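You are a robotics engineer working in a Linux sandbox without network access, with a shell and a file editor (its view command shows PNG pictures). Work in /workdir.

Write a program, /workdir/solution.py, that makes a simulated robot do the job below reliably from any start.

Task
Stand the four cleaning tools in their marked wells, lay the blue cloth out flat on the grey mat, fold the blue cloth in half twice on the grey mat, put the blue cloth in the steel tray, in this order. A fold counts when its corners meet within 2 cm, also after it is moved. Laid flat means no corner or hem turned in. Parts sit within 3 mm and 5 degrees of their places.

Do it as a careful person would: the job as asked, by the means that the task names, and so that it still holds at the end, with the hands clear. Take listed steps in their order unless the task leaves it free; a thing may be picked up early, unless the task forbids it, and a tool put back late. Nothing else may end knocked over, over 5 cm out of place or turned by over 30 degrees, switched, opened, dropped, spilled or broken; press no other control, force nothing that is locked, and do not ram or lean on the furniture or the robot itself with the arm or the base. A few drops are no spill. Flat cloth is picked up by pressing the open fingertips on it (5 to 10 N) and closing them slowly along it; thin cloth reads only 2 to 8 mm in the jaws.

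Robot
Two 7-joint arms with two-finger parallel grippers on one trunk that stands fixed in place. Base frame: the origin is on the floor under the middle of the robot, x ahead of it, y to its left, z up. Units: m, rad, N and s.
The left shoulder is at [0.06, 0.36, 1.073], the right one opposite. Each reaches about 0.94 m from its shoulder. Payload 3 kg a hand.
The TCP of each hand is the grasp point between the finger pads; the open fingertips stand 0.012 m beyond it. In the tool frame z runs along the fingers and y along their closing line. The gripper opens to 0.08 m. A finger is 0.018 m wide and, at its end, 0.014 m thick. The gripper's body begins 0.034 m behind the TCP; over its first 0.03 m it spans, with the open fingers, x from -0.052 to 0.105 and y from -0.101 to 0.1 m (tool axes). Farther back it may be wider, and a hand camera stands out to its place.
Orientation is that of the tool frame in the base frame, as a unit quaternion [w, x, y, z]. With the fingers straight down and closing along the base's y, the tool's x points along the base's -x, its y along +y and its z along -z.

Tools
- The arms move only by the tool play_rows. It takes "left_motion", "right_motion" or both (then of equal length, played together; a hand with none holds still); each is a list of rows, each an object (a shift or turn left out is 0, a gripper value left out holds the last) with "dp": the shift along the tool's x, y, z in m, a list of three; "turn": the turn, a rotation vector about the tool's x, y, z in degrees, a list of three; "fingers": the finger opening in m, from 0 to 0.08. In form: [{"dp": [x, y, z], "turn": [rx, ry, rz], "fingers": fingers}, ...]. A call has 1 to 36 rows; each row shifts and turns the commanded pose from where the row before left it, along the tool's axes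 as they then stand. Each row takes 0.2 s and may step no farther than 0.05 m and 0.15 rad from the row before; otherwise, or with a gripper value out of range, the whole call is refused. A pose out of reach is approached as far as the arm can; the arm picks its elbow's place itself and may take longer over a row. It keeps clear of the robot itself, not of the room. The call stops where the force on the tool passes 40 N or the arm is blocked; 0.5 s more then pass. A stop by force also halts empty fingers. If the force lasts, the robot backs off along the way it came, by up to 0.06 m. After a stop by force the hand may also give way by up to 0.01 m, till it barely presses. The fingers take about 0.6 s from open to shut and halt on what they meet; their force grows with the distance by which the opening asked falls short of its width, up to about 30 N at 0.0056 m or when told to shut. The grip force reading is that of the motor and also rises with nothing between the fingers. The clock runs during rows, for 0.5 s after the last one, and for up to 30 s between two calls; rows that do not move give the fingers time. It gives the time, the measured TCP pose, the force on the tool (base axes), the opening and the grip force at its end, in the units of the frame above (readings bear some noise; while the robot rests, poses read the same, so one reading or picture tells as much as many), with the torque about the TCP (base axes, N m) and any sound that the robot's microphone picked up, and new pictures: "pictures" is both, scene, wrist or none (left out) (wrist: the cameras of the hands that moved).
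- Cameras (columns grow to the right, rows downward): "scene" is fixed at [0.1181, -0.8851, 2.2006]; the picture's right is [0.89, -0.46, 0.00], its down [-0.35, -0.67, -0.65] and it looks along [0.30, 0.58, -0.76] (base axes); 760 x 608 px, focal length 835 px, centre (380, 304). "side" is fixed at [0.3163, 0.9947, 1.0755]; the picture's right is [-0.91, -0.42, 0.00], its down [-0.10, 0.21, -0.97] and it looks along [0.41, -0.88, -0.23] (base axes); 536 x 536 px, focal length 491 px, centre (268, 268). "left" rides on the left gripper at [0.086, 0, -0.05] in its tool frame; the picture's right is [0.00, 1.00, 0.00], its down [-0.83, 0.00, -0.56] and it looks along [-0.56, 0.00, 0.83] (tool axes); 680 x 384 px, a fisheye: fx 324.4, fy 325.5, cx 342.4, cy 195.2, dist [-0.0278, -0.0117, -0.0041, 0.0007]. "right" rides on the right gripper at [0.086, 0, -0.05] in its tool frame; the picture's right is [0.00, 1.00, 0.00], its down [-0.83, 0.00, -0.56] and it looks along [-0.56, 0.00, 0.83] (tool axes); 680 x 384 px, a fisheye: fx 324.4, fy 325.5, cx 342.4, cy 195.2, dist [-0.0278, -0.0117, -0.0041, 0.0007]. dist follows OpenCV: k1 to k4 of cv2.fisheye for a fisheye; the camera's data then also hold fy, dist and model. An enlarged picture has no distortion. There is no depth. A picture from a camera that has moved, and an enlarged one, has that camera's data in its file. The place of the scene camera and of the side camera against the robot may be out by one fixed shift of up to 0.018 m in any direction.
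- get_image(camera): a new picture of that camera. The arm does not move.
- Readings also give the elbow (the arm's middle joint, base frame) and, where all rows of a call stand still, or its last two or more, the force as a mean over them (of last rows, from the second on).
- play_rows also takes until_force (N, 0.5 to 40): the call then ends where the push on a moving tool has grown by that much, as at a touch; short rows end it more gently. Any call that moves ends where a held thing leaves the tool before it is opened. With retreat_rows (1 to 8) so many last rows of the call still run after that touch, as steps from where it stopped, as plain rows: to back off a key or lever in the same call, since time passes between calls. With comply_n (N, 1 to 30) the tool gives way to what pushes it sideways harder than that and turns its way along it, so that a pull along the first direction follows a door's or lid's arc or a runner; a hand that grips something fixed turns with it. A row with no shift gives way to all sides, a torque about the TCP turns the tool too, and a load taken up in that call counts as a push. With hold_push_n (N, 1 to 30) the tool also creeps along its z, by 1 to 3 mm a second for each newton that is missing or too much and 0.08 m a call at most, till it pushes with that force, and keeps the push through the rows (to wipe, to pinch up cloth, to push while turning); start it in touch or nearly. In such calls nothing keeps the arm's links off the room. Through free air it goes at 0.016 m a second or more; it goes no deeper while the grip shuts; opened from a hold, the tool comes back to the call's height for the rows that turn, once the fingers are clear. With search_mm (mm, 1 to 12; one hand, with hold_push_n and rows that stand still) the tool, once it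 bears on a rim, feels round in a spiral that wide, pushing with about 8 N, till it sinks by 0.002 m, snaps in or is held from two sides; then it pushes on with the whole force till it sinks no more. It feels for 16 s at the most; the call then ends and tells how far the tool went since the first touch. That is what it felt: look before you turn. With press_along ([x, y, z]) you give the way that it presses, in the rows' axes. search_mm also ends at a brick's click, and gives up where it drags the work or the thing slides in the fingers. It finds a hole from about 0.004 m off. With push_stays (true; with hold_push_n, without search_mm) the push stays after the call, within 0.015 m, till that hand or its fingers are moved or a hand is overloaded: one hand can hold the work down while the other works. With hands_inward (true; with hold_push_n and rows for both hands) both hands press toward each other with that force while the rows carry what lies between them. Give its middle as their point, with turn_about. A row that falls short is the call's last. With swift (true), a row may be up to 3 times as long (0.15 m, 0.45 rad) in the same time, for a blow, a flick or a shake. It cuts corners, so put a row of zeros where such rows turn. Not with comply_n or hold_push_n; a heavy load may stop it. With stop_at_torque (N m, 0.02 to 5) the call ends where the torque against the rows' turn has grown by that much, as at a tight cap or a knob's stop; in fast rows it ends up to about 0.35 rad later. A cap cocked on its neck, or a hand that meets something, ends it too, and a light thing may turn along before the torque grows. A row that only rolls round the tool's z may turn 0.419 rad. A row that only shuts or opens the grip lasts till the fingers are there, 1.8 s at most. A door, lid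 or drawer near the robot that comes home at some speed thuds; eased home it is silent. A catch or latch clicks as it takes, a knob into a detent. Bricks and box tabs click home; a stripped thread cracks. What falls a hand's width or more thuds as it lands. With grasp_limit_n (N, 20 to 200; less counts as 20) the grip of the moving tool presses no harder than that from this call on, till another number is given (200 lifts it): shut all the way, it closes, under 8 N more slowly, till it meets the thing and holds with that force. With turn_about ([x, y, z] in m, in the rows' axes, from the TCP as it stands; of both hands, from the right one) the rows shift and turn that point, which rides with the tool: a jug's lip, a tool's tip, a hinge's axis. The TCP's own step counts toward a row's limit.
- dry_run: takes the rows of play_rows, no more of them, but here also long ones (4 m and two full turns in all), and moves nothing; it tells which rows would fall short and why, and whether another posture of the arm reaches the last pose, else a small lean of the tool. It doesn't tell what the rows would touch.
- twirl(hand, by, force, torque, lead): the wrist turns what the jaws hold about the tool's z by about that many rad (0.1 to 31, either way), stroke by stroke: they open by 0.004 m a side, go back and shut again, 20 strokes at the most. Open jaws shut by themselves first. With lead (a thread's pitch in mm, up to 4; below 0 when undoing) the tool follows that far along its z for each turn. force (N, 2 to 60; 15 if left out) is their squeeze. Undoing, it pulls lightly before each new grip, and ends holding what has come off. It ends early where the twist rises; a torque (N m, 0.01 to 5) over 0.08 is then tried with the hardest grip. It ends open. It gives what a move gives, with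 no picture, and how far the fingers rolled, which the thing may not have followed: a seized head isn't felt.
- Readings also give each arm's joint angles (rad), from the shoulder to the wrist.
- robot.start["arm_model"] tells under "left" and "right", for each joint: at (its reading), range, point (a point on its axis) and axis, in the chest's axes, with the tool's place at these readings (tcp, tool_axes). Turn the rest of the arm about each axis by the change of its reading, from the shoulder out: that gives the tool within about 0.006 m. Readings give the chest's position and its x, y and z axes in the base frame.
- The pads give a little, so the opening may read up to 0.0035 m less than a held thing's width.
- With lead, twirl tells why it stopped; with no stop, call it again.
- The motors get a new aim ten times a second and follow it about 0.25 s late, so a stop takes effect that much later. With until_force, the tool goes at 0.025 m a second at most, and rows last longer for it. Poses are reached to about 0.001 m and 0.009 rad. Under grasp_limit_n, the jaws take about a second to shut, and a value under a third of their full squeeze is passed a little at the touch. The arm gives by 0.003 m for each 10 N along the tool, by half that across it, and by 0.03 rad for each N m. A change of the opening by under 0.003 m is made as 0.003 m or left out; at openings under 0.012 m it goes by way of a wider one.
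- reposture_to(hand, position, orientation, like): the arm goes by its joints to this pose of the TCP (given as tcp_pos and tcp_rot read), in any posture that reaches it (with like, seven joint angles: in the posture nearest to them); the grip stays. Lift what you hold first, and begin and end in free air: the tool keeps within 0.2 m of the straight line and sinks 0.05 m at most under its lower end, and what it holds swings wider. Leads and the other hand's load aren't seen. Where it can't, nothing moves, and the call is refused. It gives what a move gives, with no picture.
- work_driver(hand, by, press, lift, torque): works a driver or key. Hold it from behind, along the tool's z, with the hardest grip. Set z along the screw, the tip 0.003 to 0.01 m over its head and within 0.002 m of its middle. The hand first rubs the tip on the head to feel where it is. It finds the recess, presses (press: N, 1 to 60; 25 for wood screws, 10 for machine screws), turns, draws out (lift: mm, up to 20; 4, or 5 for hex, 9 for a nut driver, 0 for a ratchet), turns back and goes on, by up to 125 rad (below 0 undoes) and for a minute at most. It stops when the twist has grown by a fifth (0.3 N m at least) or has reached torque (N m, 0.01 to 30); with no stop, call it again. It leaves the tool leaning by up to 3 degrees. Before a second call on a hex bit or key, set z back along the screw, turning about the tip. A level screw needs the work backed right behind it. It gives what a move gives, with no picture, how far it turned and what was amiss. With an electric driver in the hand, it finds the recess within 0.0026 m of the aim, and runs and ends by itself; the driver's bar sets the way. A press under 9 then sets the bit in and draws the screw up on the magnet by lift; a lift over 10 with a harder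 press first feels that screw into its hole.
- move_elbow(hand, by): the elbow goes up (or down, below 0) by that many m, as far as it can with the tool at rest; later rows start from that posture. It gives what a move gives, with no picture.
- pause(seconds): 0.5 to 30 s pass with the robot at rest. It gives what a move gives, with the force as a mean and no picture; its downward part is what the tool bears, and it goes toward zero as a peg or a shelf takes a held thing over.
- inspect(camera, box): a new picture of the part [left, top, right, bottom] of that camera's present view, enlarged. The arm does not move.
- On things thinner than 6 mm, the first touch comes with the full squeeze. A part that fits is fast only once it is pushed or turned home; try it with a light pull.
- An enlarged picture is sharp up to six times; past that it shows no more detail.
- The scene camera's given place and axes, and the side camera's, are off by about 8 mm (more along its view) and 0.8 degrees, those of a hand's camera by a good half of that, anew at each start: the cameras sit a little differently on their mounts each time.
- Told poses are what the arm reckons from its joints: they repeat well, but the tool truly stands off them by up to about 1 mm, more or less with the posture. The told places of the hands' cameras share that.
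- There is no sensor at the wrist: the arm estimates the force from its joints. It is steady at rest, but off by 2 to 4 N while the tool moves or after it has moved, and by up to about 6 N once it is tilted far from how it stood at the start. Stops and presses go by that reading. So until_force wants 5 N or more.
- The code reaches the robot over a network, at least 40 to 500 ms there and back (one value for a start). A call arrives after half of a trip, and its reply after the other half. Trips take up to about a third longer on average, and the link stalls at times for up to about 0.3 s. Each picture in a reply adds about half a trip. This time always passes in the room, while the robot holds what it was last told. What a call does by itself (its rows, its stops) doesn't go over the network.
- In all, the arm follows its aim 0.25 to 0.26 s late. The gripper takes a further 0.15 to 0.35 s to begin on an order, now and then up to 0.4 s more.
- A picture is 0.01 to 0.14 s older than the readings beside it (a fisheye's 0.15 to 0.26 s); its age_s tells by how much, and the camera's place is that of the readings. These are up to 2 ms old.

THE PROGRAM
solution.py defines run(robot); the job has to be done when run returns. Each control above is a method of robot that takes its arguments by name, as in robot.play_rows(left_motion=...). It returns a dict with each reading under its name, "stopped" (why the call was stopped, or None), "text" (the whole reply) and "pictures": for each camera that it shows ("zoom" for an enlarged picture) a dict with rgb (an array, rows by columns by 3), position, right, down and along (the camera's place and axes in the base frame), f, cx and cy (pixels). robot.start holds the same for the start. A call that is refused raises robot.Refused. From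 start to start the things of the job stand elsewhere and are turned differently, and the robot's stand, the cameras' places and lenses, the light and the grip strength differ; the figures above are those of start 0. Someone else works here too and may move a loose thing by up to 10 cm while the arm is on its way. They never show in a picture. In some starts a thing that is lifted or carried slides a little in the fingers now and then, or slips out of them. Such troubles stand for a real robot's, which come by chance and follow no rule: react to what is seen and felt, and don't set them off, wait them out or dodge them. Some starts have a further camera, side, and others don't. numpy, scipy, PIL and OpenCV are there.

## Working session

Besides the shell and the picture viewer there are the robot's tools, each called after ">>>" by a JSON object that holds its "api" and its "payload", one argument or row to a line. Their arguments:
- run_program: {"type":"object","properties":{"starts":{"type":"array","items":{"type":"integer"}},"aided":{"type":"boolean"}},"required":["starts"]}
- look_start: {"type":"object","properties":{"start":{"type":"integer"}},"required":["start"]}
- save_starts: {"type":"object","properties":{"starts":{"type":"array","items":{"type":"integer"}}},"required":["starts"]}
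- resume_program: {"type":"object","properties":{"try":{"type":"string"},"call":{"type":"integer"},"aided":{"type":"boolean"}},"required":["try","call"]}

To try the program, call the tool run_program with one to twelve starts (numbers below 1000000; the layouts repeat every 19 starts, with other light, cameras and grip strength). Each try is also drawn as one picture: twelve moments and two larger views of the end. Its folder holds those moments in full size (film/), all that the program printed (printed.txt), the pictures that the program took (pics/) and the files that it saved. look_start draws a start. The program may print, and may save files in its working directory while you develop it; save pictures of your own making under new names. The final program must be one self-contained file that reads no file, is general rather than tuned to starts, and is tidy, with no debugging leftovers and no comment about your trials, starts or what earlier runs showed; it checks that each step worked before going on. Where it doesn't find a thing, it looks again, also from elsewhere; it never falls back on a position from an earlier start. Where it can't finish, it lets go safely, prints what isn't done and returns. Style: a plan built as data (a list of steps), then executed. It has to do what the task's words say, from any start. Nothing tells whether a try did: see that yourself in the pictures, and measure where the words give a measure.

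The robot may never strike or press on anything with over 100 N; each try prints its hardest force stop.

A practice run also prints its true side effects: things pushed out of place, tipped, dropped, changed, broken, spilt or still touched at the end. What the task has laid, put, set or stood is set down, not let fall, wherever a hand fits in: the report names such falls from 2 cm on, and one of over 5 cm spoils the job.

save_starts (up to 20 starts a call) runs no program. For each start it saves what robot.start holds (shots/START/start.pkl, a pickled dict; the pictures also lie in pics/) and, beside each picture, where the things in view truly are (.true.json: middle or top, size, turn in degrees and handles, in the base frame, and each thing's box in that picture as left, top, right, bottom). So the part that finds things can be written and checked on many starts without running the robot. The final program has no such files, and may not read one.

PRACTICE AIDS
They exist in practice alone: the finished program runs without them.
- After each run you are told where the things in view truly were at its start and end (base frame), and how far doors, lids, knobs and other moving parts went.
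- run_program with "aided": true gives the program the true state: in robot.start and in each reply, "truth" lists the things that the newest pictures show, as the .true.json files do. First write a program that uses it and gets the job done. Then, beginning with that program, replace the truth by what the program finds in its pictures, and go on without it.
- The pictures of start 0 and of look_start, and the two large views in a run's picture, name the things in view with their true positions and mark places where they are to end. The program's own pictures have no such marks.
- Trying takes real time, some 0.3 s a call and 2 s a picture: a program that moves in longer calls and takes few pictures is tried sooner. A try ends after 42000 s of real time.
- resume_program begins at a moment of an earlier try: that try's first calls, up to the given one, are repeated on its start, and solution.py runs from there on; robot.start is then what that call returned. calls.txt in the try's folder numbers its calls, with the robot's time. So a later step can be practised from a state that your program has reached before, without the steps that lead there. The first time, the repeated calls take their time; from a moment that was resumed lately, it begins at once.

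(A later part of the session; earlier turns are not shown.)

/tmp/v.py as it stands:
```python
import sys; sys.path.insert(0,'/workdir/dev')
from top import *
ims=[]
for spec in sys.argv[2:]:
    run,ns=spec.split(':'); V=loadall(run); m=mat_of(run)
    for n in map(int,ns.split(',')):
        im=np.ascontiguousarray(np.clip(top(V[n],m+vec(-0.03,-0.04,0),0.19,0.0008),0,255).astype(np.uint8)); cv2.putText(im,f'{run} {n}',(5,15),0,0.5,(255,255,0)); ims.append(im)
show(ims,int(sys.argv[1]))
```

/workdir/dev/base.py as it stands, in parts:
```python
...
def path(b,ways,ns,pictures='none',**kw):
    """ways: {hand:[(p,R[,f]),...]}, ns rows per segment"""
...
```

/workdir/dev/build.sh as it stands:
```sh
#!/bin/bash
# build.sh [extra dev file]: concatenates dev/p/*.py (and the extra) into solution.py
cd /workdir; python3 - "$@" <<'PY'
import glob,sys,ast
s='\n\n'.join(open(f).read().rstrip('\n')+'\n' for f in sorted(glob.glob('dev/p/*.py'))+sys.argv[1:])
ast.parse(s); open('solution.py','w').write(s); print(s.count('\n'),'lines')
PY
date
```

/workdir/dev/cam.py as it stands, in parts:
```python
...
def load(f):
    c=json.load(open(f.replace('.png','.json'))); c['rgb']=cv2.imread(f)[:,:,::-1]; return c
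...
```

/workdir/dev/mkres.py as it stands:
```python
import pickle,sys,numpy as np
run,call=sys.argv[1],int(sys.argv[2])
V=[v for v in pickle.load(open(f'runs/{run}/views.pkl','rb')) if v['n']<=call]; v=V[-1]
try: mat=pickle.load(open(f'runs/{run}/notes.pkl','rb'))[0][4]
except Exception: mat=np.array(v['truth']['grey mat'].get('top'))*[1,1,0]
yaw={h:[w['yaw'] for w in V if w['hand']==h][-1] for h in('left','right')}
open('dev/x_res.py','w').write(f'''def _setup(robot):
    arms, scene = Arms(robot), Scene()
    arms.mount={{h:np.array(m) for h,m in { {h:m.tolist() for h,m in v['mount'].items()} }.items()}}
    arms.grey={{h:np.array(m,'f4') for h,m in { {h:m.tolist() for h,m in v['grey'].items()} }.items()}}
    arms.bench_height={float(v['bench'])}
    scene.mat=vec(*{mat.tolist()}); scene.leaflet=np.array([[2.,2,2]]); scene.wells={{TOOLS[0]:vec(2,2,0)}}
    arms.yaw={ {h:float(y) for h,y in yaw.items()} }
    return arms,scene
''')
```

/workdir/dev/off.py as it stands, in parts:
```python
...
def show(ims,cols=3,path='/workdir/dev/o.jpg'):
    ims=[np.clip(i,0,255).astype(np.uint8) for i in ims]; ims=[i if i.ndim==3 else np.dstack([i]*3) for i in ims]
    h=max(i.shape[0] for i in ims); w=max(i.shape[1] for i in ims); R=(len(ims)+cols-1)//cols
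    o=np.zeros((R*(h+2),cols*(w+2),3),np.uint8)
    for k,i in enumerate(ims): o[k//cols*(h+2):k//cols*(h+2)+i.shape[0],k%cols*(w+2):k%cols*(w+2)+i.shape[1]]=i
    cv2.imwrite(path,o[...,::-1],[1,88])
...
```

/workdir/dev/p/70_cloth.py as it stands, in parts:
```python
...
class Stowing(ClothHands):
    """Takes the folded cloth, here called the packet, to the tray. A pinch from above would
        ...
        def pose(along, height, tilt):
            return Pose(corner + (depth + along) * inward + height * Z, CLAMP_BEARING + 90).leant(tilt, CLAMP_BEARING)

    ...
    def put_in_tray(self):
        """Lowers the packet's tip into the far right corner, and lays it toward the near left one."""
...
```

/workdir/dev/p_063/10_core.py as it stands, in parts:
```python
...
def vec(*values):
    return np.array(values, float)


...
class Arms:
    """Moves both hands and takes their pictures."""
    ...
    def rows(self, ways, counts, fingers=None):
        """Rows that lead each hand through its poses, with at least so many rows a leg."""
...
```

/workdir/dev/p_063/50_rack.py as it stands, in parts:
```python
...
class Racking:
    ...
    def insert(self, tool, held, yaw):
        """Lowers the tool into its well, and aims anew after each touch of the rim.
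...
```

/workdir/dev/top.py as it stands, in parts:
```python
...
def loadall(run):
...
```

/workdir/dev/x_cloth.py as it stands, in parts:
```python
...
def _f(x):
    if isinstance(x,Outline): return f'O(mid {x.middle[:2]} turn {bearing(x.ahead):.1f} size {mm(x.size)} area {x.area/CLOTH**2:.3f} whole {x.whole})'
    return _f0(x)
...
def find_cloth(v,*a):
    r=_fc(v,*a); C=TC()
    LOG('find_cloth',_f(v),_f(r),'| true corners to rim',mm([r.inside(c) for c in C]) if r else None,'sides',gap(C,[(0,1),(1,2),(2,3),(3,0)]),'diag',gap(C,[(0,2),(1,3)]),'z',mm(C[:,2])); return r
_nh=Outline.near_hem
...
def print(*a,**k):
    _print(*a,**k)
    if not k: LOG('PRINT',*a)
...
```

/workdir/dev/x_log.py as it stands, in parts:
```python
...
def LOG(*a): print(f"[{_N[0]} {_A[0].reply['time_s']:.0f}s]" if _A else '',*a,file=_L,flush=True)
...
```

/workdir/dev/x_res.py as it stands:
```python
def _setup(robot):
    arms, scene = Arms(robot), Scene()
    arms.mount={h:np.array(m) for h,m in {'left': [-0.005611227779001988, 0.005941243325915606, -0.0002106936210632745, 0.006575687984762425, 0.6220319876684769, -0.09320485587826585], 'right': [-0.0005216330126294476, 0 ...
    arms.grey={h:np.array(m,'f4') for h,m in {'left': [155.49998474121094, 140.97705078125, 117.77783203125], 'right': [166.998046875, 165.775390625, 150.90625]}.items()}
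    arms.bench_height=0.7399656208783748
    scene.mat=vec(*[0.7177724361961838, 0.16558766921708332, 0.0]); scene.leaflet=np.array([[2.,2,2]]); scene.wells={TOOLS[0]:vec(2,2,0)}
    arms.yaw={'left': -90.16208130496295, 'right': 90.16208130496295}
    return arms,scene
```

```bash
cd /workdir; for s in 163 100 73; do echo "=== $s"; grep -A100 "lay the cloth out flat" runs/065_start$s/log.txt | cut -c1-270 | sed 's/np.float64//g; s/true corners to rim/rim/' | head -48; done
```

```text
=== 163
[115 211s] ===== lay the cloth out flat on the mat
[118 218s] find_cloth (V118) O(mid [ 0.562  -0.2111] turn -2.8 size [168.1, 305.3] area 0.505 whole True) | rim [0.7, -0.9, 28.0, -1.8] sides [158.8, 251.5, 96.5, 264.3] diag [205.6, 342.1] z [1.0, 1.0, 6.0, 3.0]
[118 218s]    hem [[-0.9, 1.8, 3.0], [-0.3, 1.1, 1.0]]
[128 235s] find_cloth (V128) O(mid [ 0.5607 -0.2217] turn 0.0 size [169.6, 304.8] area 0.511 whole True) | rim [0.1, -0.5, 30.8, -0.3] sides [159.9, 250.8, 94.2, 268.0] diag [209.7, 339.9] z [1.0, 1.0, 6.0, 1.0]
[128 235s]    hem [[0.3, 1.0, 1.0], [-0.1, -0.1, 1.0]]
[136 250s] find_cloth (V136, V136) O(mid [ 0.5816 -0.2237] turn -0.4 size [209.9, 303.9] area 0.665 whole True) | rim [-0.8, -1.0, 33.1, -1.0] sides [161.8, 243.9, 152.7, 265.0] diag [245.2, 344.0] z [1.0, 1.0, 1.0, 1.0]
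[136 250s]    hem [[-1.8, -0.7, 1.0], [-1.1, -0.2, 1.0]]
[141 269s]    pinched [(0.0018, (0.0127)), (0.002, (0.0137))]
[149 289s] find_cloth (V149, V149) O(mid [0.6539 0.0917] turn -0.2 size [275.4, 272.5] area 0.947 whole True) | rim [-4.3, -1.6, -0.9, -5.1] sides [262.0, 274.0, 266.0, 271.0] diag [380.6, 378.3] z [3.0, 3.0, 3.0, 3.0]
[157 300s] find_cloth (V157, V157) O(mid [0.6538 0.0912] turn 0.4 size [276.2, 273.8] area 0.954 whole True) | rim [-1.9, -1.1, -0.9, -2.4] sides [267.0, 274.0, 271.0, 271.0] diag [384.0, 381.8] z [3.0, 3.0, 3.0, 3.0]
[157 300s] NOTE (flat, True, 0.9540) | true [[517.0, -48.0, 3.0], [784.0, -46.0, 3.0], [784.0, 228.0, 3.0], [513.0, 223.0, 3.0]]
[157 300s] ===== fold the cloth in half
[161 305s]    STOP stopped in row 9 (left hand): the held thing left the tool; the commanded pose is now the measured one
[162 313s]    pinched [(0.002, (0.0151)), (0.0018, (0.0157))]
[163 314s] off_middle (left) -> 0.0050 
[164 315s] off_middle (right) -> 0.0000 
[170 331s] find_cloth (V170, V170) O(mid [0.5783 0.0875] turn -0.4 size [147.3, 278.6] area 0.497 whole True) | rim [-2.7, -1.3, -0.1, 1.9] sides [2.2, 275.0, 3.0, 275.0] diag [277.0, 273.0] z [6.0, 7.0, 7.0, 6.0]
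[170 331s] NOTE (half) | true [[638.0, -53.0, 6.0], [638.0, -51.0, 7.0], [642.0, 224.0, 7.0], [640.0, 222.0, 6.0]]
[170 331s] ===== fold the cloth in half again
[174 341s]    pinched [(0.0047, (0.0159))]
[176 344s] find_cloth (V176) O(mid [ 0.5745 -0.0171] turn 0.0 size [140.0, 56.8] area 0.095 whole False) | rim [-3.6, -2.0, -104.7, -101.7] sides [2.2, 192.6, 41.1, 185.3] diag [194.8, 183.1] z [6.0, 7.0, 109.0, 80.0]
[184 361s] find_cloth (V184) O(mid [0.5815 0.0067] turn -1.3 size [150.5, 151.5] area 0.267 whole False) | rim [3.3, 4.3, 0.9, 51.9] sides [1.7, 19.1, 79.2, 67.9] diag [18.0, 66.2] z [3.0, 4.0, 3.0, 32.0]
[186 363s] find_cloth (V184, V186) O(mid [0.5804 0.0066] turn -1.2 size [148.5, 149.4] area 0.265 whole True) | rim [2.8, 4.2, 0.9, 52.7] sides [1.7, 19.1, 79.2, 67.9] diag [18.0, 66.2] z [3.0, 4.0, 3.0, 32.0]
[186 363s] NOTE (packet) | true [[639.0, -47.0, 3.0], [638.0, -46.0, 4.0], [639.0, -65.0, 3.0], [590.0, -10.0, 32.0]]
[186 363s] ===== press the corners together
[195 382s] find_cloth (V195) O(mid [0.5816 0.0068] turn -1.2 size [150.6, 151.4] area 0.267 whole False) | rim [3.1, 4.1, 0.1, 40.9] sides [2.4, 20.0, 68.0, 58.0] diag [18.0, 55.9] z [3.0, 4.0, 3.0, 32.0]
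[197 385s] find_cloth (V195, V197) O(mid [0.5804 0.0071] turn -0.9 size [149.0, 149.5] area 0.265 whole True) | rim [2.3, 3.3, 0.6, 41.0] sides [2.4, 20.0, 68.0, 58.0] diag [18.0, 55.9] z [3.0, 4.0, 3.0, 32.0]
[197 385s] NOTE (packet) | true [[640.0, -47.0, 3.0], [639.0, -45.0, 4.0], [640.0, -65.0, 3.0], [597.0, -21.0, 32.0]]
[197 385s] ===== slide the cloth to the bench's edge
[199 389s] find_right_edge (V199, [ 0.5629 -0.2653  0.    ]) -> -0.4178 
[207 407s] find_cloth (V207) O(mid [ 0.5893 -0.3576] turn 34.3 size [150.9, 148.5] area 0.272 whole True) | rim [1.6, 2.8, -1.2, 40.6] sides [2.4, 19.2, 68.1, 58.3] diag [17.2, 56.2] z [0.0, 1.0, 0.0, 30.0]
[207 407s] NOTE (packet) | true [[576.0, -441.0, 0.0], [577.0, -439.0, 1.0], [562.0, -451.0, 0.0], [574.0, -391.0, 30.0]]
[207 407s] ===== put the cloth in the tray
[209 411s] find_tray ((V209), [ 0.8129 -0.2103  0.    ]) -> ([ 0.8149 -0.2103  0.    ], 0) 
[211 416s] find_cloth (V211) O(mid [ 0.5893 -0.3578] turn 34.1 size [151.0, 148.3] area 0.272 whole True) | rim [1.7, 3.1, -1.2, 40.6] sides [2.4, 19.2, 68.1, 58.3] diag [17.2, 56.2] z [0.0, 1.0, 0.0, 30.0]
[211 416s] NOTE (packet) | true [[576.0, -441.0, 0.0], [577.0, -439.0, 1.0], [562.0, -451.0, 0.0], [574.0, -391.0, 30.0]]
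[214 428s] clamp_corner () -> 0.1762 
[221 444s] find_cloth (V221) O(mid [ 0.8402 -0.2142] turn 4.1 size [180.5, 150.7] area 0.259 whole True) | rim [-1.5, 2.3, -1.7, 35.3] sides [5.1, 19.1, 65.0, 57.6] diag [15.1, 53.4] z [5.0, 6.0, 5.0, 42.0]
[221 444s] NOTE (packet) | true [[751.0, -160.0, 5.0], [754.0, -164.0, 6.0], [753.0, -145.0, 5.0], [786.0, -187.0, 42.0]]
[221 444s] find_tray ((V221), [ 0.8129 -0.2103  0.    ]) -> ([ 0.8129 -0.2103  0.    ], 0) 
[221 444s] ===== settle the folded cloth in the tray
[229 458s] find_cloth (V229) O(mid [ 0.8239 -0.215 ] turn 2.7 size [160.1, 153.4] area 0.245 whole True) | rim [0.3, 7.8, -2.3, 10.5] sides [8.0, 19.3, 56.9, 43.8] diag [18.0, 43.3] z [5.0, 5.0, 5.0, 38.0]
[229 458s] NOTE (packet) | true [[750.0, -159.0, 5.0], [758.0, -159.0, 5.0], [751.0, -141.0, 5.0], [757.0, -187.0, 38.0]]
[229 458s] find_tray ((V229), [ 0.8129 -0.2103  0.    ]) -> ([ 0.8129 -0.2103  0.    ], 0) 
[229 458s] ===== take the hands away
[230 461s] PRINT The job is done.
[230 461s] PRINT END gap 56.9
=== 100
[99 169s] ===== lay the cloth out flat on the mat
[102 176s] find_cloth (V102) O(mid [ 0.4448 -0.2133] turn 0.7 size [167.4, 305.1] area 0.506 whole True) | rim [-0.7, -1.0, 35.8, -1.2] sides [162.3, 249.0, 97.4, 266.0] diag [203.2, 342.2] z [1.0, 1.0, 9.0, 1.0]
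[102 176s]    hem [[-1.6, 0.6, 1.0], [-0.6, -0.6, 1.0]]
[114 195s] find_cloth (V114) O(mid [ 0.4447 -0.2198] turn 0.6 size [170.9, 301.8] area 0.510 whole True) | rim [-0.7, -0.8, 35.0, -0.9] sides [161.1, 248.9, 95.3, 271.1] diag [207.6, 340.7] z [1.0, 1.0, 10.0, 1.0]
[114 195s]    hem [[0.2, 1.2, 1.0], [1.0, -2.2, 1.0]]
[123 212s] find_cloth (V123, V123) O(mid [ 0.4624 -0.2225] turn 1.8 size [206.3, 304.7] area 0.651 whole True) | rim [0.2, -0.4, 33.4, -1.3] sides [158.5, 244.1, 147.9, 267.3] diag [242.5, 343.8] z [1.0, 1.0, 1.0, 1.0]
[123 212s]    hem [[0.0, 1.6, 1.0], [-0.4, 0.4, 1.0]]
[128 231s]    pinched [(0.0019, (0.0133)), (0.0019, (0.0134))]
[137 254s] find_cloth (V137, V137) O(mid [0.5546 0.0924] turn 0.0 size [274.4, 273.6] area 0.947 whole True) | rim [-4.8, -1.2, -2.5, -5.4] sides [262.0, 275.0, 265.0, 273.0] diag [382.0, 378.3] z [3.0, 3.0, 3.0, 3.0]
[146 266s] find_cloth (V146, V146) O(mid [0.5548 0.0924] turn 0.7 size [275.0, 275.3] area 0.953 whole True) | rim [-2.1, -1.8, -2.5, -2.9] sides [267.0, 275.0, 271.0, 273.0] diag [385.5, 382.5] z [3.0, 3.0, 3.0, 3.0]
[146 266s] NOTE (flat, True, 0.9530) | true [[418.0, -48.0, 3.0], [685.0, -45.0, 3.0], [685.0, 230.0, 3.0], [414.0, 225.0, 3.0]]
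[146 266s] ===== fold the cloth in half
[150 275s]    pinched [(0.0019, (0.0154)), (0.0019, (0.0156))]
[151 276s] off_middle (left) -> 0.0040 
[152 276s] off_middle (right) -> 0.0040 
[158 293s] find_cloth (V158, V158) O(mid [0.4763 0.0851] turn -0.8 size [146.8, 280.3] area 0.498 whole True) | rim [-1.4, 1.0, -2.0, -1.6] sides [2.8, 275.1, 3.2, 277.0] diag [277.0, 275.0] z [6.0, 6.0, 7.0, 6.0]
[158 293s] NOTE (half) | true [[537.0, -55.0, 6.0], [535.0, -53.0, 6.0], [542.0, 222.0, 7.0], [539.0, 222.0, 6.0]]
[158 293s] ===== fold the cloth in half again
[162 303s]    pinched [(0.0034, (0.0154))]
[164 306s] find_cloth (V164) O(mid [ 0.4717 -0.023 ] turn 0.0 size [140.0, 61.6] area 0.101 whole False) | rim [-2.0, 0.1, -102.2, -101.2] sides [2.2, 190.6, 5.2, 192.3] diag [192.3, 190.6] z [6.0, 6.0, 106.0, 107.0]
[172 321s] find_cloth (V172) O(mid [0.4775 0.0029] turn -0.5 size [149.4, 150.8] area 0.267 whole False) | rim [4.6, 7.0, -0.2, 3.6] sides [3.0, 13.0, 8.8, 6.8] diag [10.5, 7.7] z [3.0, 4.0, 4.0, 9.0]
[174 323s] find_cloth (V172, V174) O(mid [0.4768 0.003 ] turn 0.0 size [148.8, 149.6] area 0.266 whole True) | rim [4.6, 7.0, -0.1, 3.6] sides [3.0, 13.0, 8.8, 6.8] diag [10.5, 7.7] z [3.0, 4.0, 4.0, 9.0]
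[174 323s] NOTE (packet) | true [[537.0, -54.0, 3.0], [535.0, -52.0, 4.0], [540.0, -64.0, 4.0], [538.0, -57.0, 9.0]]
[174 323s] ===== press the corners together
[183 341s] find_cloth (V183) O(mid [0.478  0.0034] turn 0.0 size [149.6, 150.4] area 0.267 whole False) | rim [3.7, 6.4, -0.1, 1.6] sides [3.0, 12.1, 7.7, 4.1] diag [9.5, 6.0] z [3.0, 4.0, 3.0, 6.0]
[185 343s] find_cloth (V183, V185) O(mid [0.4764 0.003 ] turn 0.0 size [148.0, 149.6] area 0.266 whole True) | rim [3.6, 6.0, -0.2, 1.6] sides [3.0, 12.1, 7.7, 4.1] diag [9.5, 6.0] z [3.0, 4.0, 3.0, 6.0]
[185 343s] NOTE (packet) | true [[538.0, -54.0, 3.0], [536.0, -52.0, 4.0], [541.0, -63.0, 3.0], [540.0, -56.0, 6.0]]
[185 343s] ===== slide the cloth to the bench's edge
[187 348s] find_right_edge (V187, [ 0.4638 -0.2664  0.    ]) -> -0.4194 
[195 366s] find_cloth (V195) O(mid [ 0.4856 -0.3648] turn 33.6 size [150.1, 148.4] area 0.269 whole True) | rim [3.7, 6.4, -1.4, 0.2] sides [3.6, 12.4, 9.6, 5.7] diag [9.4, 7.3] z [-7.0, -5.0, -11.0, -3.0]
[195 366s] NOTE (packet) | true [[469.0, -448.0, -7.0], [469.0, -445.0, -5.0], [463.0, -454.0, -11.0], [468.0, -452.0, -3.0]]
[195 366s] ===== put the cloth in the tray
[197 370s] find_tray ((V197), [ 0.7138 -0.2114  0.    ]) -> ([ 0.7118 -0.2094  0.    ], 0) 
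[199 376s] find_cloth (V199) O(mid [ 0.4856 -0.3649] turn 33.4 size [150.3, 148.4] area 0.268 whole True) | rim [3.5, 6.4, -1.4, 0.2] sides [3.6, 12.4, 9.6, 5.7] diag [9.4, 7.3] z [-7.0, -5.0, -11.0, -3.0]
[199 376s] NOTE (packet) | true [[469.0, -448.0, -7.0], [469.0, -445.0, -5.0], [463.0, -454.0, -11.0], [468.0, -452.0, -3.0]]
[202 388s] clamp_corner () -> 0.1747 
[203 388s]    TEXT right hand out of reach, approached as far as the arm can: row 15 (row 15: joint 1, 6 at its end (1 is at the shoulder); short by 0.014 m and 0.105 rad)
[203 392s] PRINT Trouble: a pose is out of reach
[204 392s]    TEXT right hand out of reach, approached as far as the arm can: row 18 (row 18: joint 1, 6, 7 at its end (1 is at the shoulder); short by 0.006 m and 0.035 rad)
[206 405s]    TEXT right hand out of reach, approached as far as the arm can: row 1 (row 1: joint 6, 7 at its end (1 is at the shoulder); short by 0.02 m and 0.017 rad)
[206 405s] PRINT Trouble: a pose is out of reach
[207 405s]    TEXT right hand out of reach, approached as far as the arm can: row 1 (row 1: joint 6, 7 at its end (1 is at the shoulder); short by 0.018 m and 0.0 rad)
[207 406s] PRINT Trouble: a pose is out of reach
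[209 407s]    TEXT right hand out of reach, approached as far as the arm can: row 1 (row 1: joint 6, 7 at its end (1 is at the shoulder); short by 0.013 m and 0.017 rad)
[209 408s] PRINT Trouble: a pose is out of reach
[211 408s]    TEXT right hand out of reach, approached as far as the arm can: row 1 (row 1: joint 6, 7 at its end (1 is at the shoulder); short by 0.011 m and 0.017 rad)
[211 409s] PRINT Trouble: a pose is out of reach
[212 409s]    TEXT right hand out of reach, approached as far as the arm can: row 1 (row 1: joint 6, 7 at its end (1 is at the shoulder); short by 0.018 m and 0.017 rad)
=== 73
[98 175s] ===== lay the cloth out flat on the mat
[101 184s] find_cloth (V101) O(mid [ 0.5745 -0.3131] turn 0.5 size [167.7, 304.8] area 0.503 whole True) | rim [-0.9, -2.0, 35.0, -0.4] sides [159.6, 248.7, 97.3, 266.0] diag [203.1, 341.7] z [1.0, 1.0, 8.0, 1.0]
[101 184s]    hem [[0.6, 1.0, 1.0], [-0.2, -1.0, 1.0]]
[101 184s]    hem [[0.6, 1.0, 1.0], [-0.2, -1.0, 1.0]]
[109 200s] find_cloth (V109, V109) O(mid [ 0.5923 -0.3149] turn 0.9 size [203.7, 307.6] area 0.648 whole True) | rim [0.9, -0.7, 34.2, -0.8] sides [156.7, 242.8, 149.9, 263.0] diag [239.1, 342.6] z [1.0, 1.0, 1.0, 1.0]
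[109 200s]    hem [[0.1, 1.0, 1.0], [0.1, 0.9, 1.0]]
[115 220s]    pinched [(0.002, (0.0141)), (0.002, (0.0142))]
[123 241s] find_cloth (V123, V123) O(mid [0.6525 0.0386] turn -0.3 size [274.6, 272.8] area 0.934 whole True) | rim [-0.5, -1.4, -2.9, -1.3] sides [264.6, 275.0, 257.2, 253.5] diag [372.9, 369.2] z [17.0, 3.0, 3.0, 3.0]
[131 252s] find_cloth (V131, V131) O(mid [0.6527 0.0377] turn 0.2 size [274.2, 276.4] area 0.949 whole True) | rim [-0.1, -1.4, -2.9, 5.5] sides [266.1, 275.0, 257.5, 261.2] diag [384.1, 364.9] z [9.0, 3.0, 3.0, 3.0]
[131 252s] NOTE (flat, False, 0.9490) | true [[518.0, -101.0, 9.0], [784.0, -99.0, 3.0], [784.0, 176.0, 3.0], [527.0, 160.0, 3.0]]
[131 252s] PRINT Trouble: a corner or hem of the cloth is turned in
[131 252s] ===== lay the cloth out flat on the mat
[134 258s] find_cloth (V134) O(mid [0.6526 0.0392] turn 0.2 size [274.5, 275.6] area 0.945 whole True) | rim [-4.2, -3.3, -7.0, 5.0] sides [266.1, 275.0, 257.5, 261.2] diag [384.1, 364.9] z [9.0, 3.0, 3.0, 3.0]
[134 258s]    hem [[10.5, 7.3, 3.0], [-3.4, -2.7, 9.0]]
[134 258s]    hem [[10.5, 7.3, 3.0], [-3.4, -2.7, 9.0]]
[136 263s] find_cloth (V136, V136) O(mid [0.653 0.038] turn 0.4 size [274.7, 275.4] area 0.950 whole True) | rim [-0.5, -2.0, -2.8, 4.8] sides [266.1, 275.0, 257.5, 261.2] diag [384.1, 364.9] z [9.0, 3.0, 3.0, 3.0]
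[136 263s]    hem [[2.2, -7.3, 3.0], [1.2, -1.3, 9.0]]
[140 268s]    STOP stopped in row 34 (left hand): the held thing left the tool; the commanded pose is now the measured one
[141 282s]    pinched [(0.002, (0.0163)), (0.002, (0.0162))]
[149 301s] find_cloth (V149, V149) O(mid [0.6467 0.0568] turn 4.0 size [275.6, 275.1] area 0.934 whole True) | rim [-4.9, -2.0, -2.6, 14.4] sides [260.8, 275.7, 234.6, 255.2] diag [381.1, 343.2] z [4.0, 3.0, 3.0, 3.0]
[157 313s] find_cloth (V157, V157) O(mid [0.6472 0.0561] turn 4.0 size [275.3, 278.2] area 0.946 whole True) | rim [-2.1, -1.4, -2.6, 12.0] sides [268.9, 275.7, 235.9, 249.6] diag [386.9, 338.4] z [3.0, 3.0, 3.0, 3.0]
[157 313s] NOTE (flat, False, 0.9460) | true [[519.0, -94.0, 3.0], [787.0, -72.0, 3.0], [767.0, 203.0, 3.0], [536.0, 155.0, 3.0]]
[157 313s] PRINT Trouble: a corner or hem of the cloth is turned in
[157 313s] ===== lay the cloth out flat on the mat
[160 318s] find_cloth (V160) O(mid [0.6471 0.0562] turn 3.7 size [275.9, 280.9] area 0.941 whole True) | rim [-1.9, -3.3, -6.2, 10.4] sides [268.9, 275.7, 235.9, 249.6] diag [386.9, 338.4] z [3.0, 3.0, 3.0, 3.0]
[160 318s]    hem [[25.7, 23.8, 3.0], [-0.8, -2.1, 3.0]]
[160 318s]    hem [[25.7, 23.8, 3.0], [-0.8, -2.1, 3.0]]
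[162 323s] find_cloth (V162, V162) O(mid [0.6469 0.0561] turn 4.1 size [276.2, 277.8] area 0.944 whole True) | rim [-1.9, -2.1, -2.9, 9.8] sides [268.9, 275.7, 235.9, 249.6] diag [386.9, 338.4] z [3.0, 3.0, 3.0, 3.0]
[162 323s]    hem [[30.2, 33.6, 3.0], [-1.1, -2.0, 3.0]]
[167 341s]    pinched [(0.002, (0.0161)), (0.002, (0.0162))]
[177 366s] find_cloth (V177, V177) O(mid [0.6487 0.0778] turn 2.5 size [279.4, 277.7] area 0.944 whole True) | rim [-7.1, -1.9, -2.7, 7.3] sides [259.5, 274.1, 243.4, 256.2] diag [382.9, 346.6] z [3.0, 3.0, 3.0, 3.0]
[177 366s] PRINT Trouble: there is no room for the hands on the cloth
[177 366s] ===== lay the cloth out flat on the mat
[180 372s] find_cloth (V180) O(mid [0.649  0.0775] turn 2.6 size [279.3, 280.9] area 0.940 whole True) | rim [-3.5, -4.1, -7.3, 5.0] sides [259.5, 274.1, 243.4, 256.2] diag [382.9, 346.6] z [3.0, 3.0, 3.0, 3.0]
[180 372s]    hem [[-0.8, -26.9, 3.0], [0.4, -6.7, 3.0]]
[180 372s]    hem [[-0.8, -26.9, 3.0], [0.4, -6.7, 3.0]]
[182 377s] find_cloth (V182, V182) O(mid [0.6492 0.0781] turn 2.5 size [278.9, 277.9] area 0.942 whole True) | rim [-5.8, -2.3, -2.8, 5.5] sides [259.5, 274.1, 243.4, 256.2] diag [382.9, 346.6] z [3.0, 3.0, 3.0, 3.0]
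[182 377s]    hem [[3.4, -16.3, 3.0], [-0.9, -6.0, 3.0]]
[182 377s] PRINT Trouble: there is no room for the hands on the cloth
[182 377s] PRINT Not done: lay the cloth out flat on the mat
[182 377s] PRINT Not done: fold the cloth in half
[182 377s] PRINT Not done: fold the cloth in half again
[182 377s] PRINT Not done: press the corners together
[182 377s] PRINT Not done: slide the cloth to the bench's edge
[182 377s] PRINT Not done: put the cloth in the tray
[182 377s] PRINT Not done: settle the folded cloth in the tray
[182 377s] PRINT Not done: take the hands away
[182 377s] PRINT END gap 382.9
```

```bash
cd /workdir/dev; python3 /tmp/v.py 3 065_start73:123,131,149,157 065_start163:184,195; cp o.jpg o2.jpg; python3 - <<'E'
import sys; sys.path.insert(0,'/workdir/dev')
from top import *
A=loadall('065_start163'); B=loadall('065_start73')
show([A[176][0].rgb,A[184][0].rgb,A[229][0].rgb,B[123][0].rgb,B[123][1].rgb,B[109][0].rgb],2)
E
```

```text
(no output)
```

View /workdir/dev/o2.jpg

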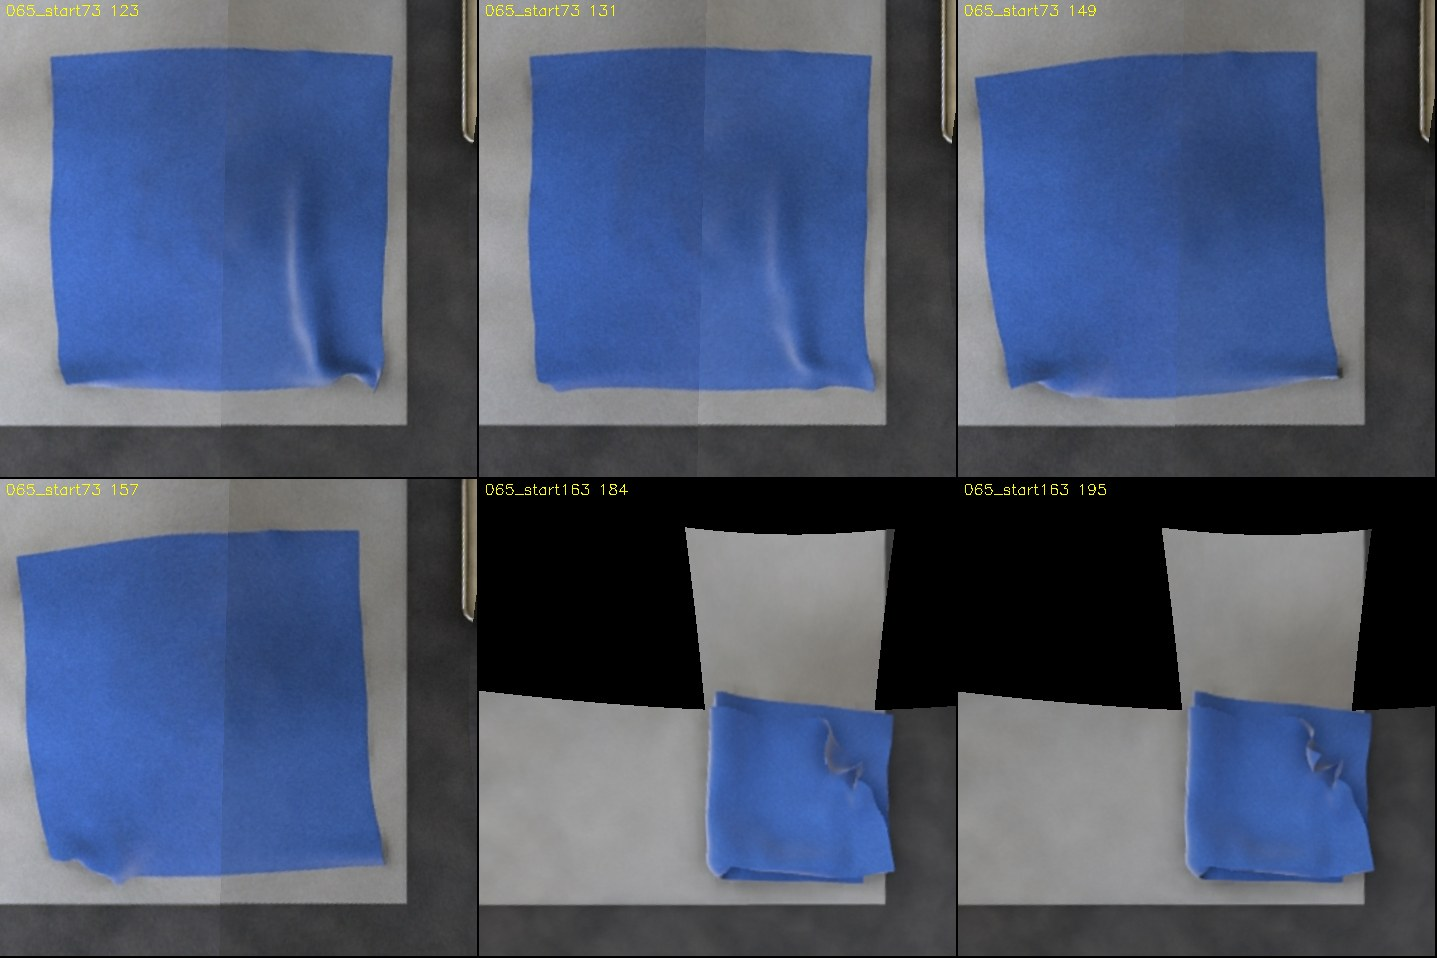

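View /workdir/dev/o.jpg

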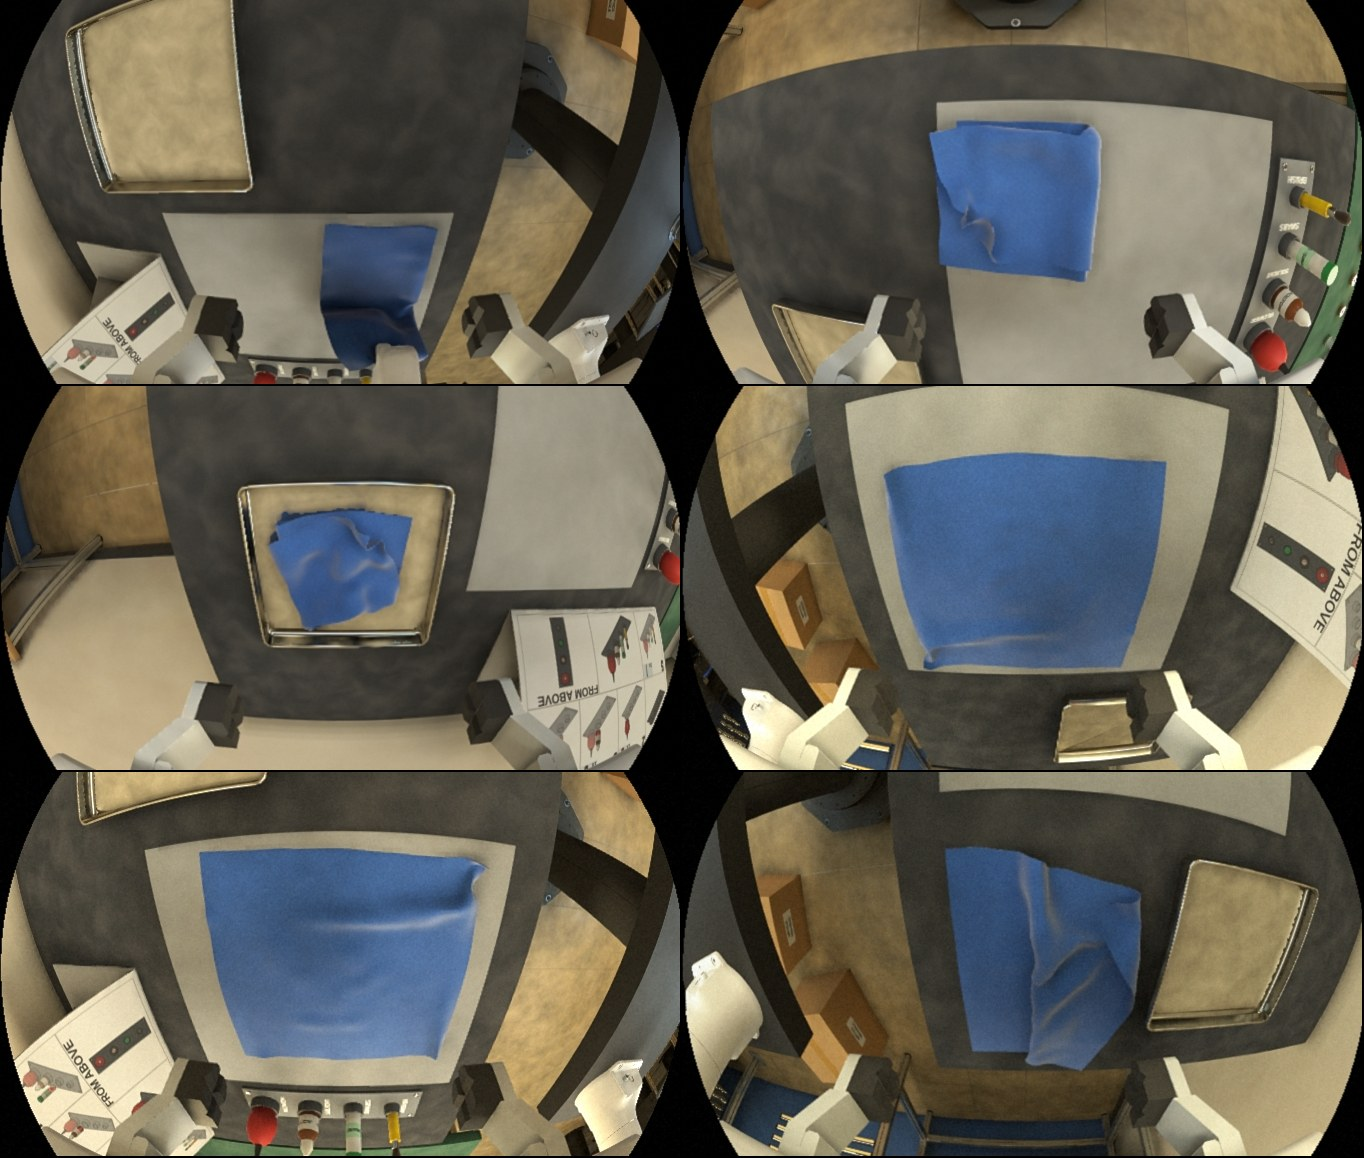

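```bash
cd /workdir; python3 - <<'E'
import pickle,numpy as np
S=pickle.load(open('shots/0/start.pkl','rb'))
print([k for k in S if 'joint' in k]); 
m=S['arm_model']['right']; print(type(m), list(m) if isinstance(m,dict) else len(m))
print([j['range'] for j in m['joints']] if 'joints' in m else m)
E
python3 dev/mkres.py 065_start100 199; cat > /tmp/x_w.py <<'E'
def _run(robot):
    arms,scene=_setup(robot); s=Stowing(arms,scene)
    scene.edge=-0.4194; scene.tray=(vec(0.7118,-0.2094,0),0); s.locate_tray=lambda *a:None
    pl=Arms.play
    def play(a,rows,**k):
        n=len(rows['right'])
        for i in range(0,n,3):
            r=pl(a,{'right':rows['right'][i:i+3]},**k)
            LOG(_f(a.pose('right')),np.round(a.reply['right_joint angles'],2),np.round(a.reply['right_elbow'],2),r)
            if r: return r
    Arms.play=play
    s.put_in_tray()
E
dev/build.sh dev/x_log.py dev/x_cloth.py dev/x_res.py /tmp/x_w.py; sed -n '196,203p' runs/065_start100/calls.txt
```

```text
['left_joint angles', 'right_joint angles']
<class 'dict'> ['at', 'range', 'point', 'axis', 'slides', 'tcp', 'tool_axes']
{'at': [0.55013, -0.27489, 0.15551, 2.34747, 0.04835, 1.06605, 0.67684], 'range': [[-2.86234, 2.86234], [-1.72788, 1.72788], [-2.86234, 2.86234], [0.10472, 3.03687], [-2.86234, 2.86234], [-0.57596, 3.12414], [-3.64774, 2.07694]], 'point': [[0.06, -0.36, 0.0], [0.06, -0.36, 0.0], [-0.0131, -0.4049, 0.3041], [0.047, -0.3529, 0.3263], [0.3377, -0.1144, 0.2128], [0.3377, -0.1144, 0.2128], [0.4063, -0.0592, 0.1058]], 'axis': [[0.0, 0.0, 1.0], [-0.5228, 0.8524, 0.0], [-0.2314, -0.1419, 0.9624], [-0.6436, 0.7642, -0.0421], [0.6825, 0.5482, -0.4833], [-0.6262, 0.7797, 0.0002], [0.0001, 0.0003, -1.0]], 'slides': [False, False, False, False, False, False, False], 'tcp': [0.4063, -0.0592,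 0.0058], 'tool_axes': [[-1.0, 0.0003, -0.0001], [0.0003, 1.0, 0.0003], [0.0001, 0.0003, -1.0]]}
1793 lines
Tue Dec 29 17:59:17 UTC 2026
196 369.2 s play_rows
197 370.0 s play_rows
198 374.9 s play_rows
199 375.6 s play_rows
200 383.0 s play_rows
201 384.4 s play_rows
202 388.4 s play_rows
203 392.2 s play_rows
```

>>> {"api": "resume_program", "payload": {
  "try": "065_start100",
  "call": 197,
  "aided": true
}}

```text
start 100: the program ran to its end; ended at 404 s after 26 calls; force stops 0; side effects: ck cloth is still touched; picture: runs/066_start100/film.png
truly, at the start (base frame, m): dust blower middle [0.397, 0.436, 0.797], turned -87.0 degrees; dropper bottle middle [0.774, 0.473, 0.785], turned 68.0 degrees; swab tube middle [0.562, 0.49, 0.789], turned -58.0 degrees; lens brush middle [0.464, 0.42, 0.791], turned -97.0 degrees; blue cloth middle [0.434, -0.216, 0.746], its own corners [[0.363, -0.328, 0.741], [0.521, -0.365, 0.741], [0.426, -0.135, 0.749], [0.362, -0.062, 0.741]], 51% lying open; grey mat top [0.568, 0.115, 0.742], turned -90.0 degrees; steel tray top [0.713, -0.21, 0.744], turned -90.0 degrees
truly, at the end (base frame, m): dust blower middle [0.675, 0.346, 0.803], turned -87.0 degrees; dropper bottle middle [0.601, 0.345, 0.791], turned 68.0 degrees; swab tube middle [0.534, 0.345, 0.795], turned -58.0 degrees; lens brush middle [0.472, 0.345, 0.797], turned -82.0 degrees; blue cloth middle [0.718, -0.284, 0.893], its own corners [[0.689, -0.283, 0.969], [0.691, -0.283, 0.968], [0.682, -0.278, 0.976], [0.685, -0.285, 0.976]], 13% lying open; grey mat top [0.568, 0.115, 0.742], turned -90.0 degrees; steel tray top [0.713, -0.21, 0.744], turned -90.0 degrees; steel tray middle [0.713, -0.21, 0.752], turned -90.0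 degrees; thumb nut middle [0.568, 0.648, 0.746], turned 90.0 degrees; thumb nut middle [0.638, 0.648, 0.746], turned 90.0 degrees
EXC Trouble('a pose is out of reach')
END gap 13.0
```

```bash
cd /workdir; cut -c1-200 runs/066_start100/log.txt | sed 's/  */ /g'
```

```text
[1 372s] P([ 0.5914 -0.2506 0.2873] y21 t[ -2.1 -11.3]) [-1.19 -0.26 1.39 2.29 0.26 0.73 -0.34] [ 0.11 -0.27 1.38] None
[2 373s] P([ 0.5535 -0.2897 0.2762] y42 t[-4.4 -7.8]) [-0.97 -0.3 1.12 2.4 0.26 0.76 -0.76] [ 0.09 -0.27 1.38] None
[3 374s] P([ 0.5153 -0.3284 0.2654] y62 t[-6.8 -4.3]) [-0.86 -0.37 0.96 2.51 0.25 0.8 -1.18] [ 0.07 -0.26 1.38] None
[4 375s] P([ 0.4763 -0.3672 0.2544] y84 t[-9. -1.1]) [-0.75 -0.42 0.8 2.61 0.18 0.82 -1.58] [ 0.05 -0.27 1.38] None
[5 376s] P([ 0.4634 -0.3801 0.2511] y90 t[-10. -0.1]) [-0.73 -0.43 0.75 2.64 0.16 0.82 -1.71] [ 0.04 -0.27 1.39] None
[6 377s] P([ 0.4636 -0.3805 0.2511] y90 t[-10.1 -0. ]) [-0.73 -0.43 0.75 2.64 0.16 0.83 -1.7 ] [ 0.04 -0.27 1.39] None
[6 377s] find_cloth (V6) O(mid [ 0.4858 -0.3647] turn 33.6 size [150.0, 148.7] area 0.269 whole True) | true corners to rim [3.7, 6.6, -1.4, 0.2] sides [3.6, 12.4, 9.6, 5.7] diag [9.4, 7.3] z [-7.0, -
[6 377s] NOTE (packet) | true [[469.0, -448.0, -7.0], [469.0, -445.0, -5.0], [463.0, -454.0, -11.0], [468.0, -452.0, -3.0]]
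[7 378s] P([ 0.4607 -0.4096 0.2262] y106 t[ 5.8 -2.8]) [-0.61 -0.32 0.48 2.68 0.37 0.75 -2.27] [ 0.06 -0.31 1.4 ] None
[8 379s] P([ 0.4587 -0.437 0.2021] y121 t[21.6 -5.9]) [-0.55 -0.19 0.26 2.65 0.63 0.8 -2.9 ] [ 0.09 -0.35 1.4 ] None
[9 381s] P([ 0.4563 -0.4657 0.1789] y137 t[37.3 -8.7]) [-0.59 -0.02 0.11 2.56 0.81 0.98 -3.46] [ 0.13 -0.39 1.39] None
[10 385s] P([ 0.4531 -0.4946 0.1534] y153 t[ 52.8 -11.3]) [ 1.12 -0.82 -1.82 2.49 0.08 0.87 -3.33] [ 0.03 -0.62 1.27] None
[11 386s] P([ 0.4507 -0.522 0.1292] y168 t[ 68.6 -14. ]) [ 1.08 -1.25 -1.93 2.31 -0.15 1.08 -3.5 ] [-0.02 -0.67 1.14] None
[12 387s] P([ 0.4545 -0.5047 0.0509] y168 t[ 68.5 -14.3]) [ 1.13 -1.44 -2.06 2.26 -0.36 1.01 -3.48] [-0.01 -0.68 1.08] None
[13 388s] P([ 0.4607 -0.4728 0.016 ] y168 t[ 68.5 -14.3]) [ 1.2 -1.48 -2.13 2.26 -0.4 0.91 -3.49] [ 0.01 -0.68 1.06] None
[14 390s] P([ 0.4693 -0.4344 0.0019] y168 t[ 68.5 -14.3]) [ 1.25 -1.52 -2.17 2.3 -0.44 0.81 -3.46] [ 0.02 -0.68 1.04] None
[15 391s] P([ 0.4696 -0.433 0.0062] y168 t[ 69.3 -14.2]) [ 1.24 -1.53 -2.16 2.3 -0.43 0.83 -3.47] [ 0.02 -0.68 1.04] None
[16 392s] P([ 0.4687 -0.4333 0.0269] y168 t[ 67.9 -14.8]) [ 1.23 -1.48 -2.13 2.35 -0.41 0.8 -3.44] [ 0.02 -0.68 1.06] None
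[17 393s] P([ 0.474 -0.412 0.0662] y167 t[ 63.9 -13.8]) [ 1.23 -1.39 -2.05 2.46 -0.43 0.72 -3.32] [ 0.02 -0.68 1.09] None
[18 394s] P([ 0.4778 -0.3911 0.1048] y168 t[ 59.9 -13.2]) [ 1.23 -1.31 -1.96 2.55 -0.44 0.65 -3.22] [ 0.03 -0.68 1.12] None
[19 396s] P([ 0.4844 -0.3616 0.1467] y167 t[ 59.2 -13.3]) [ 1.25 -1.26 -1.86 2.61 -0.4 0.6 -3.13] [ 0.04 -0.68 1.15] None
[20 397s] P([ 0.4911 -0.3323 0.1896] y168 t[ 58.5 -12.6]) [ 1.26 -1.24 -1.74 2.65 -0.38 0.58 -3.03] [ 0.05 -0.67 1.16] None
[21 398s] P([ 0.4948 -0.3125 0.2185] y168 t[ 58.3 -12.3]) [ 1.28 -1.22 -1.66 2.66 -0.36 0.56 -2.96] [ 0.05 -0.67 1.17] None
[21 398s] clamp_corner () -> 0.1745 
[22 399s] P([ 0.539 -0.3056 0.219 ] y152 t[ 44.8 -20.1]) [ 1.42 -0.95 -1.63 2.64 -0.33 0.3 -2.66] [ 0.1 -0.63 1.25] None
[23 400s] P([ 0.5829 -0.2986 0.2185] y136 t[ 31.7 -27.5]) [ 1.62 -0.65 -1.68 2.59 -0.23 0.06 -2.37] [ 0.15 -0.55 1.32] None
[24 402s] P([ 0.6256 -0.2917 0.2192] y120 t[ 18. -34.9]) [ 2.05 -0.35 -1.98 2.52 -0.04 -0.14 -2.12] [ 0.19 -0.45 1.36] None
[25 403s] P([ 0.6693 -0.285 0.2185] y104 t[ 5.2 -42.6]) [ 2.83 -0.33 -2.52 2.32 0.87 -0.32 -2.56] [ 0.23 -0.37 1.35] None
[26 403s] TEXT right hand out of reach, approached as far as the arm can: row 3 (row 3: joint 1, 6 at its end (1 is at the shoulder); short by 0.015 m and 0.105 rad)
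[26 404s] P([ 0.6989 -0.2808 0.2198] y94 t[ -3.4 -47. ]) [ 2.86 -0.51 -2.44 2.11 1.16 -0.57 -2.76] [ 0.28 -0.37 1.32] a pose is out of reach
[26 404s] Traceback (most recent call last):
 File "solution.py", line 1713, in guarded
 try: f(*a)
 ~^^^^
 File "solution.py", line 1793, in _run
 s.put_in_tray()
 ~~~~~~~~~~~~~^^
 File "solution.py", line 1562, in put_in_tray
 self.arms.follow({"right": way[:2] + [self.arms.in_reach("right", pose) for pose in way[2:]]},
 ~~~~~~~~~~~~~~~~^^^^^^^^^^^^^^^^^^^^^^^^^^^^^^^^^^^^^^^^^^^^^^^^^^^^^^^^^^^^^^^^^^^^^^^^^^^^^^
 [10, 4, 2, 6, 3, 3], persist=True)
 ^^^^^^^^^^^^^^^^^^^^^^^^^^^^^^^^^^
 File "solution.py", line 267, in follow
 raise Trouble(stop)
<run_path>.Trouble: a pose is out of reach

[26 404s] PRINT EXC Trouble('a pose is out of reach')
[26 404s] PRINT END gap 13.0
```

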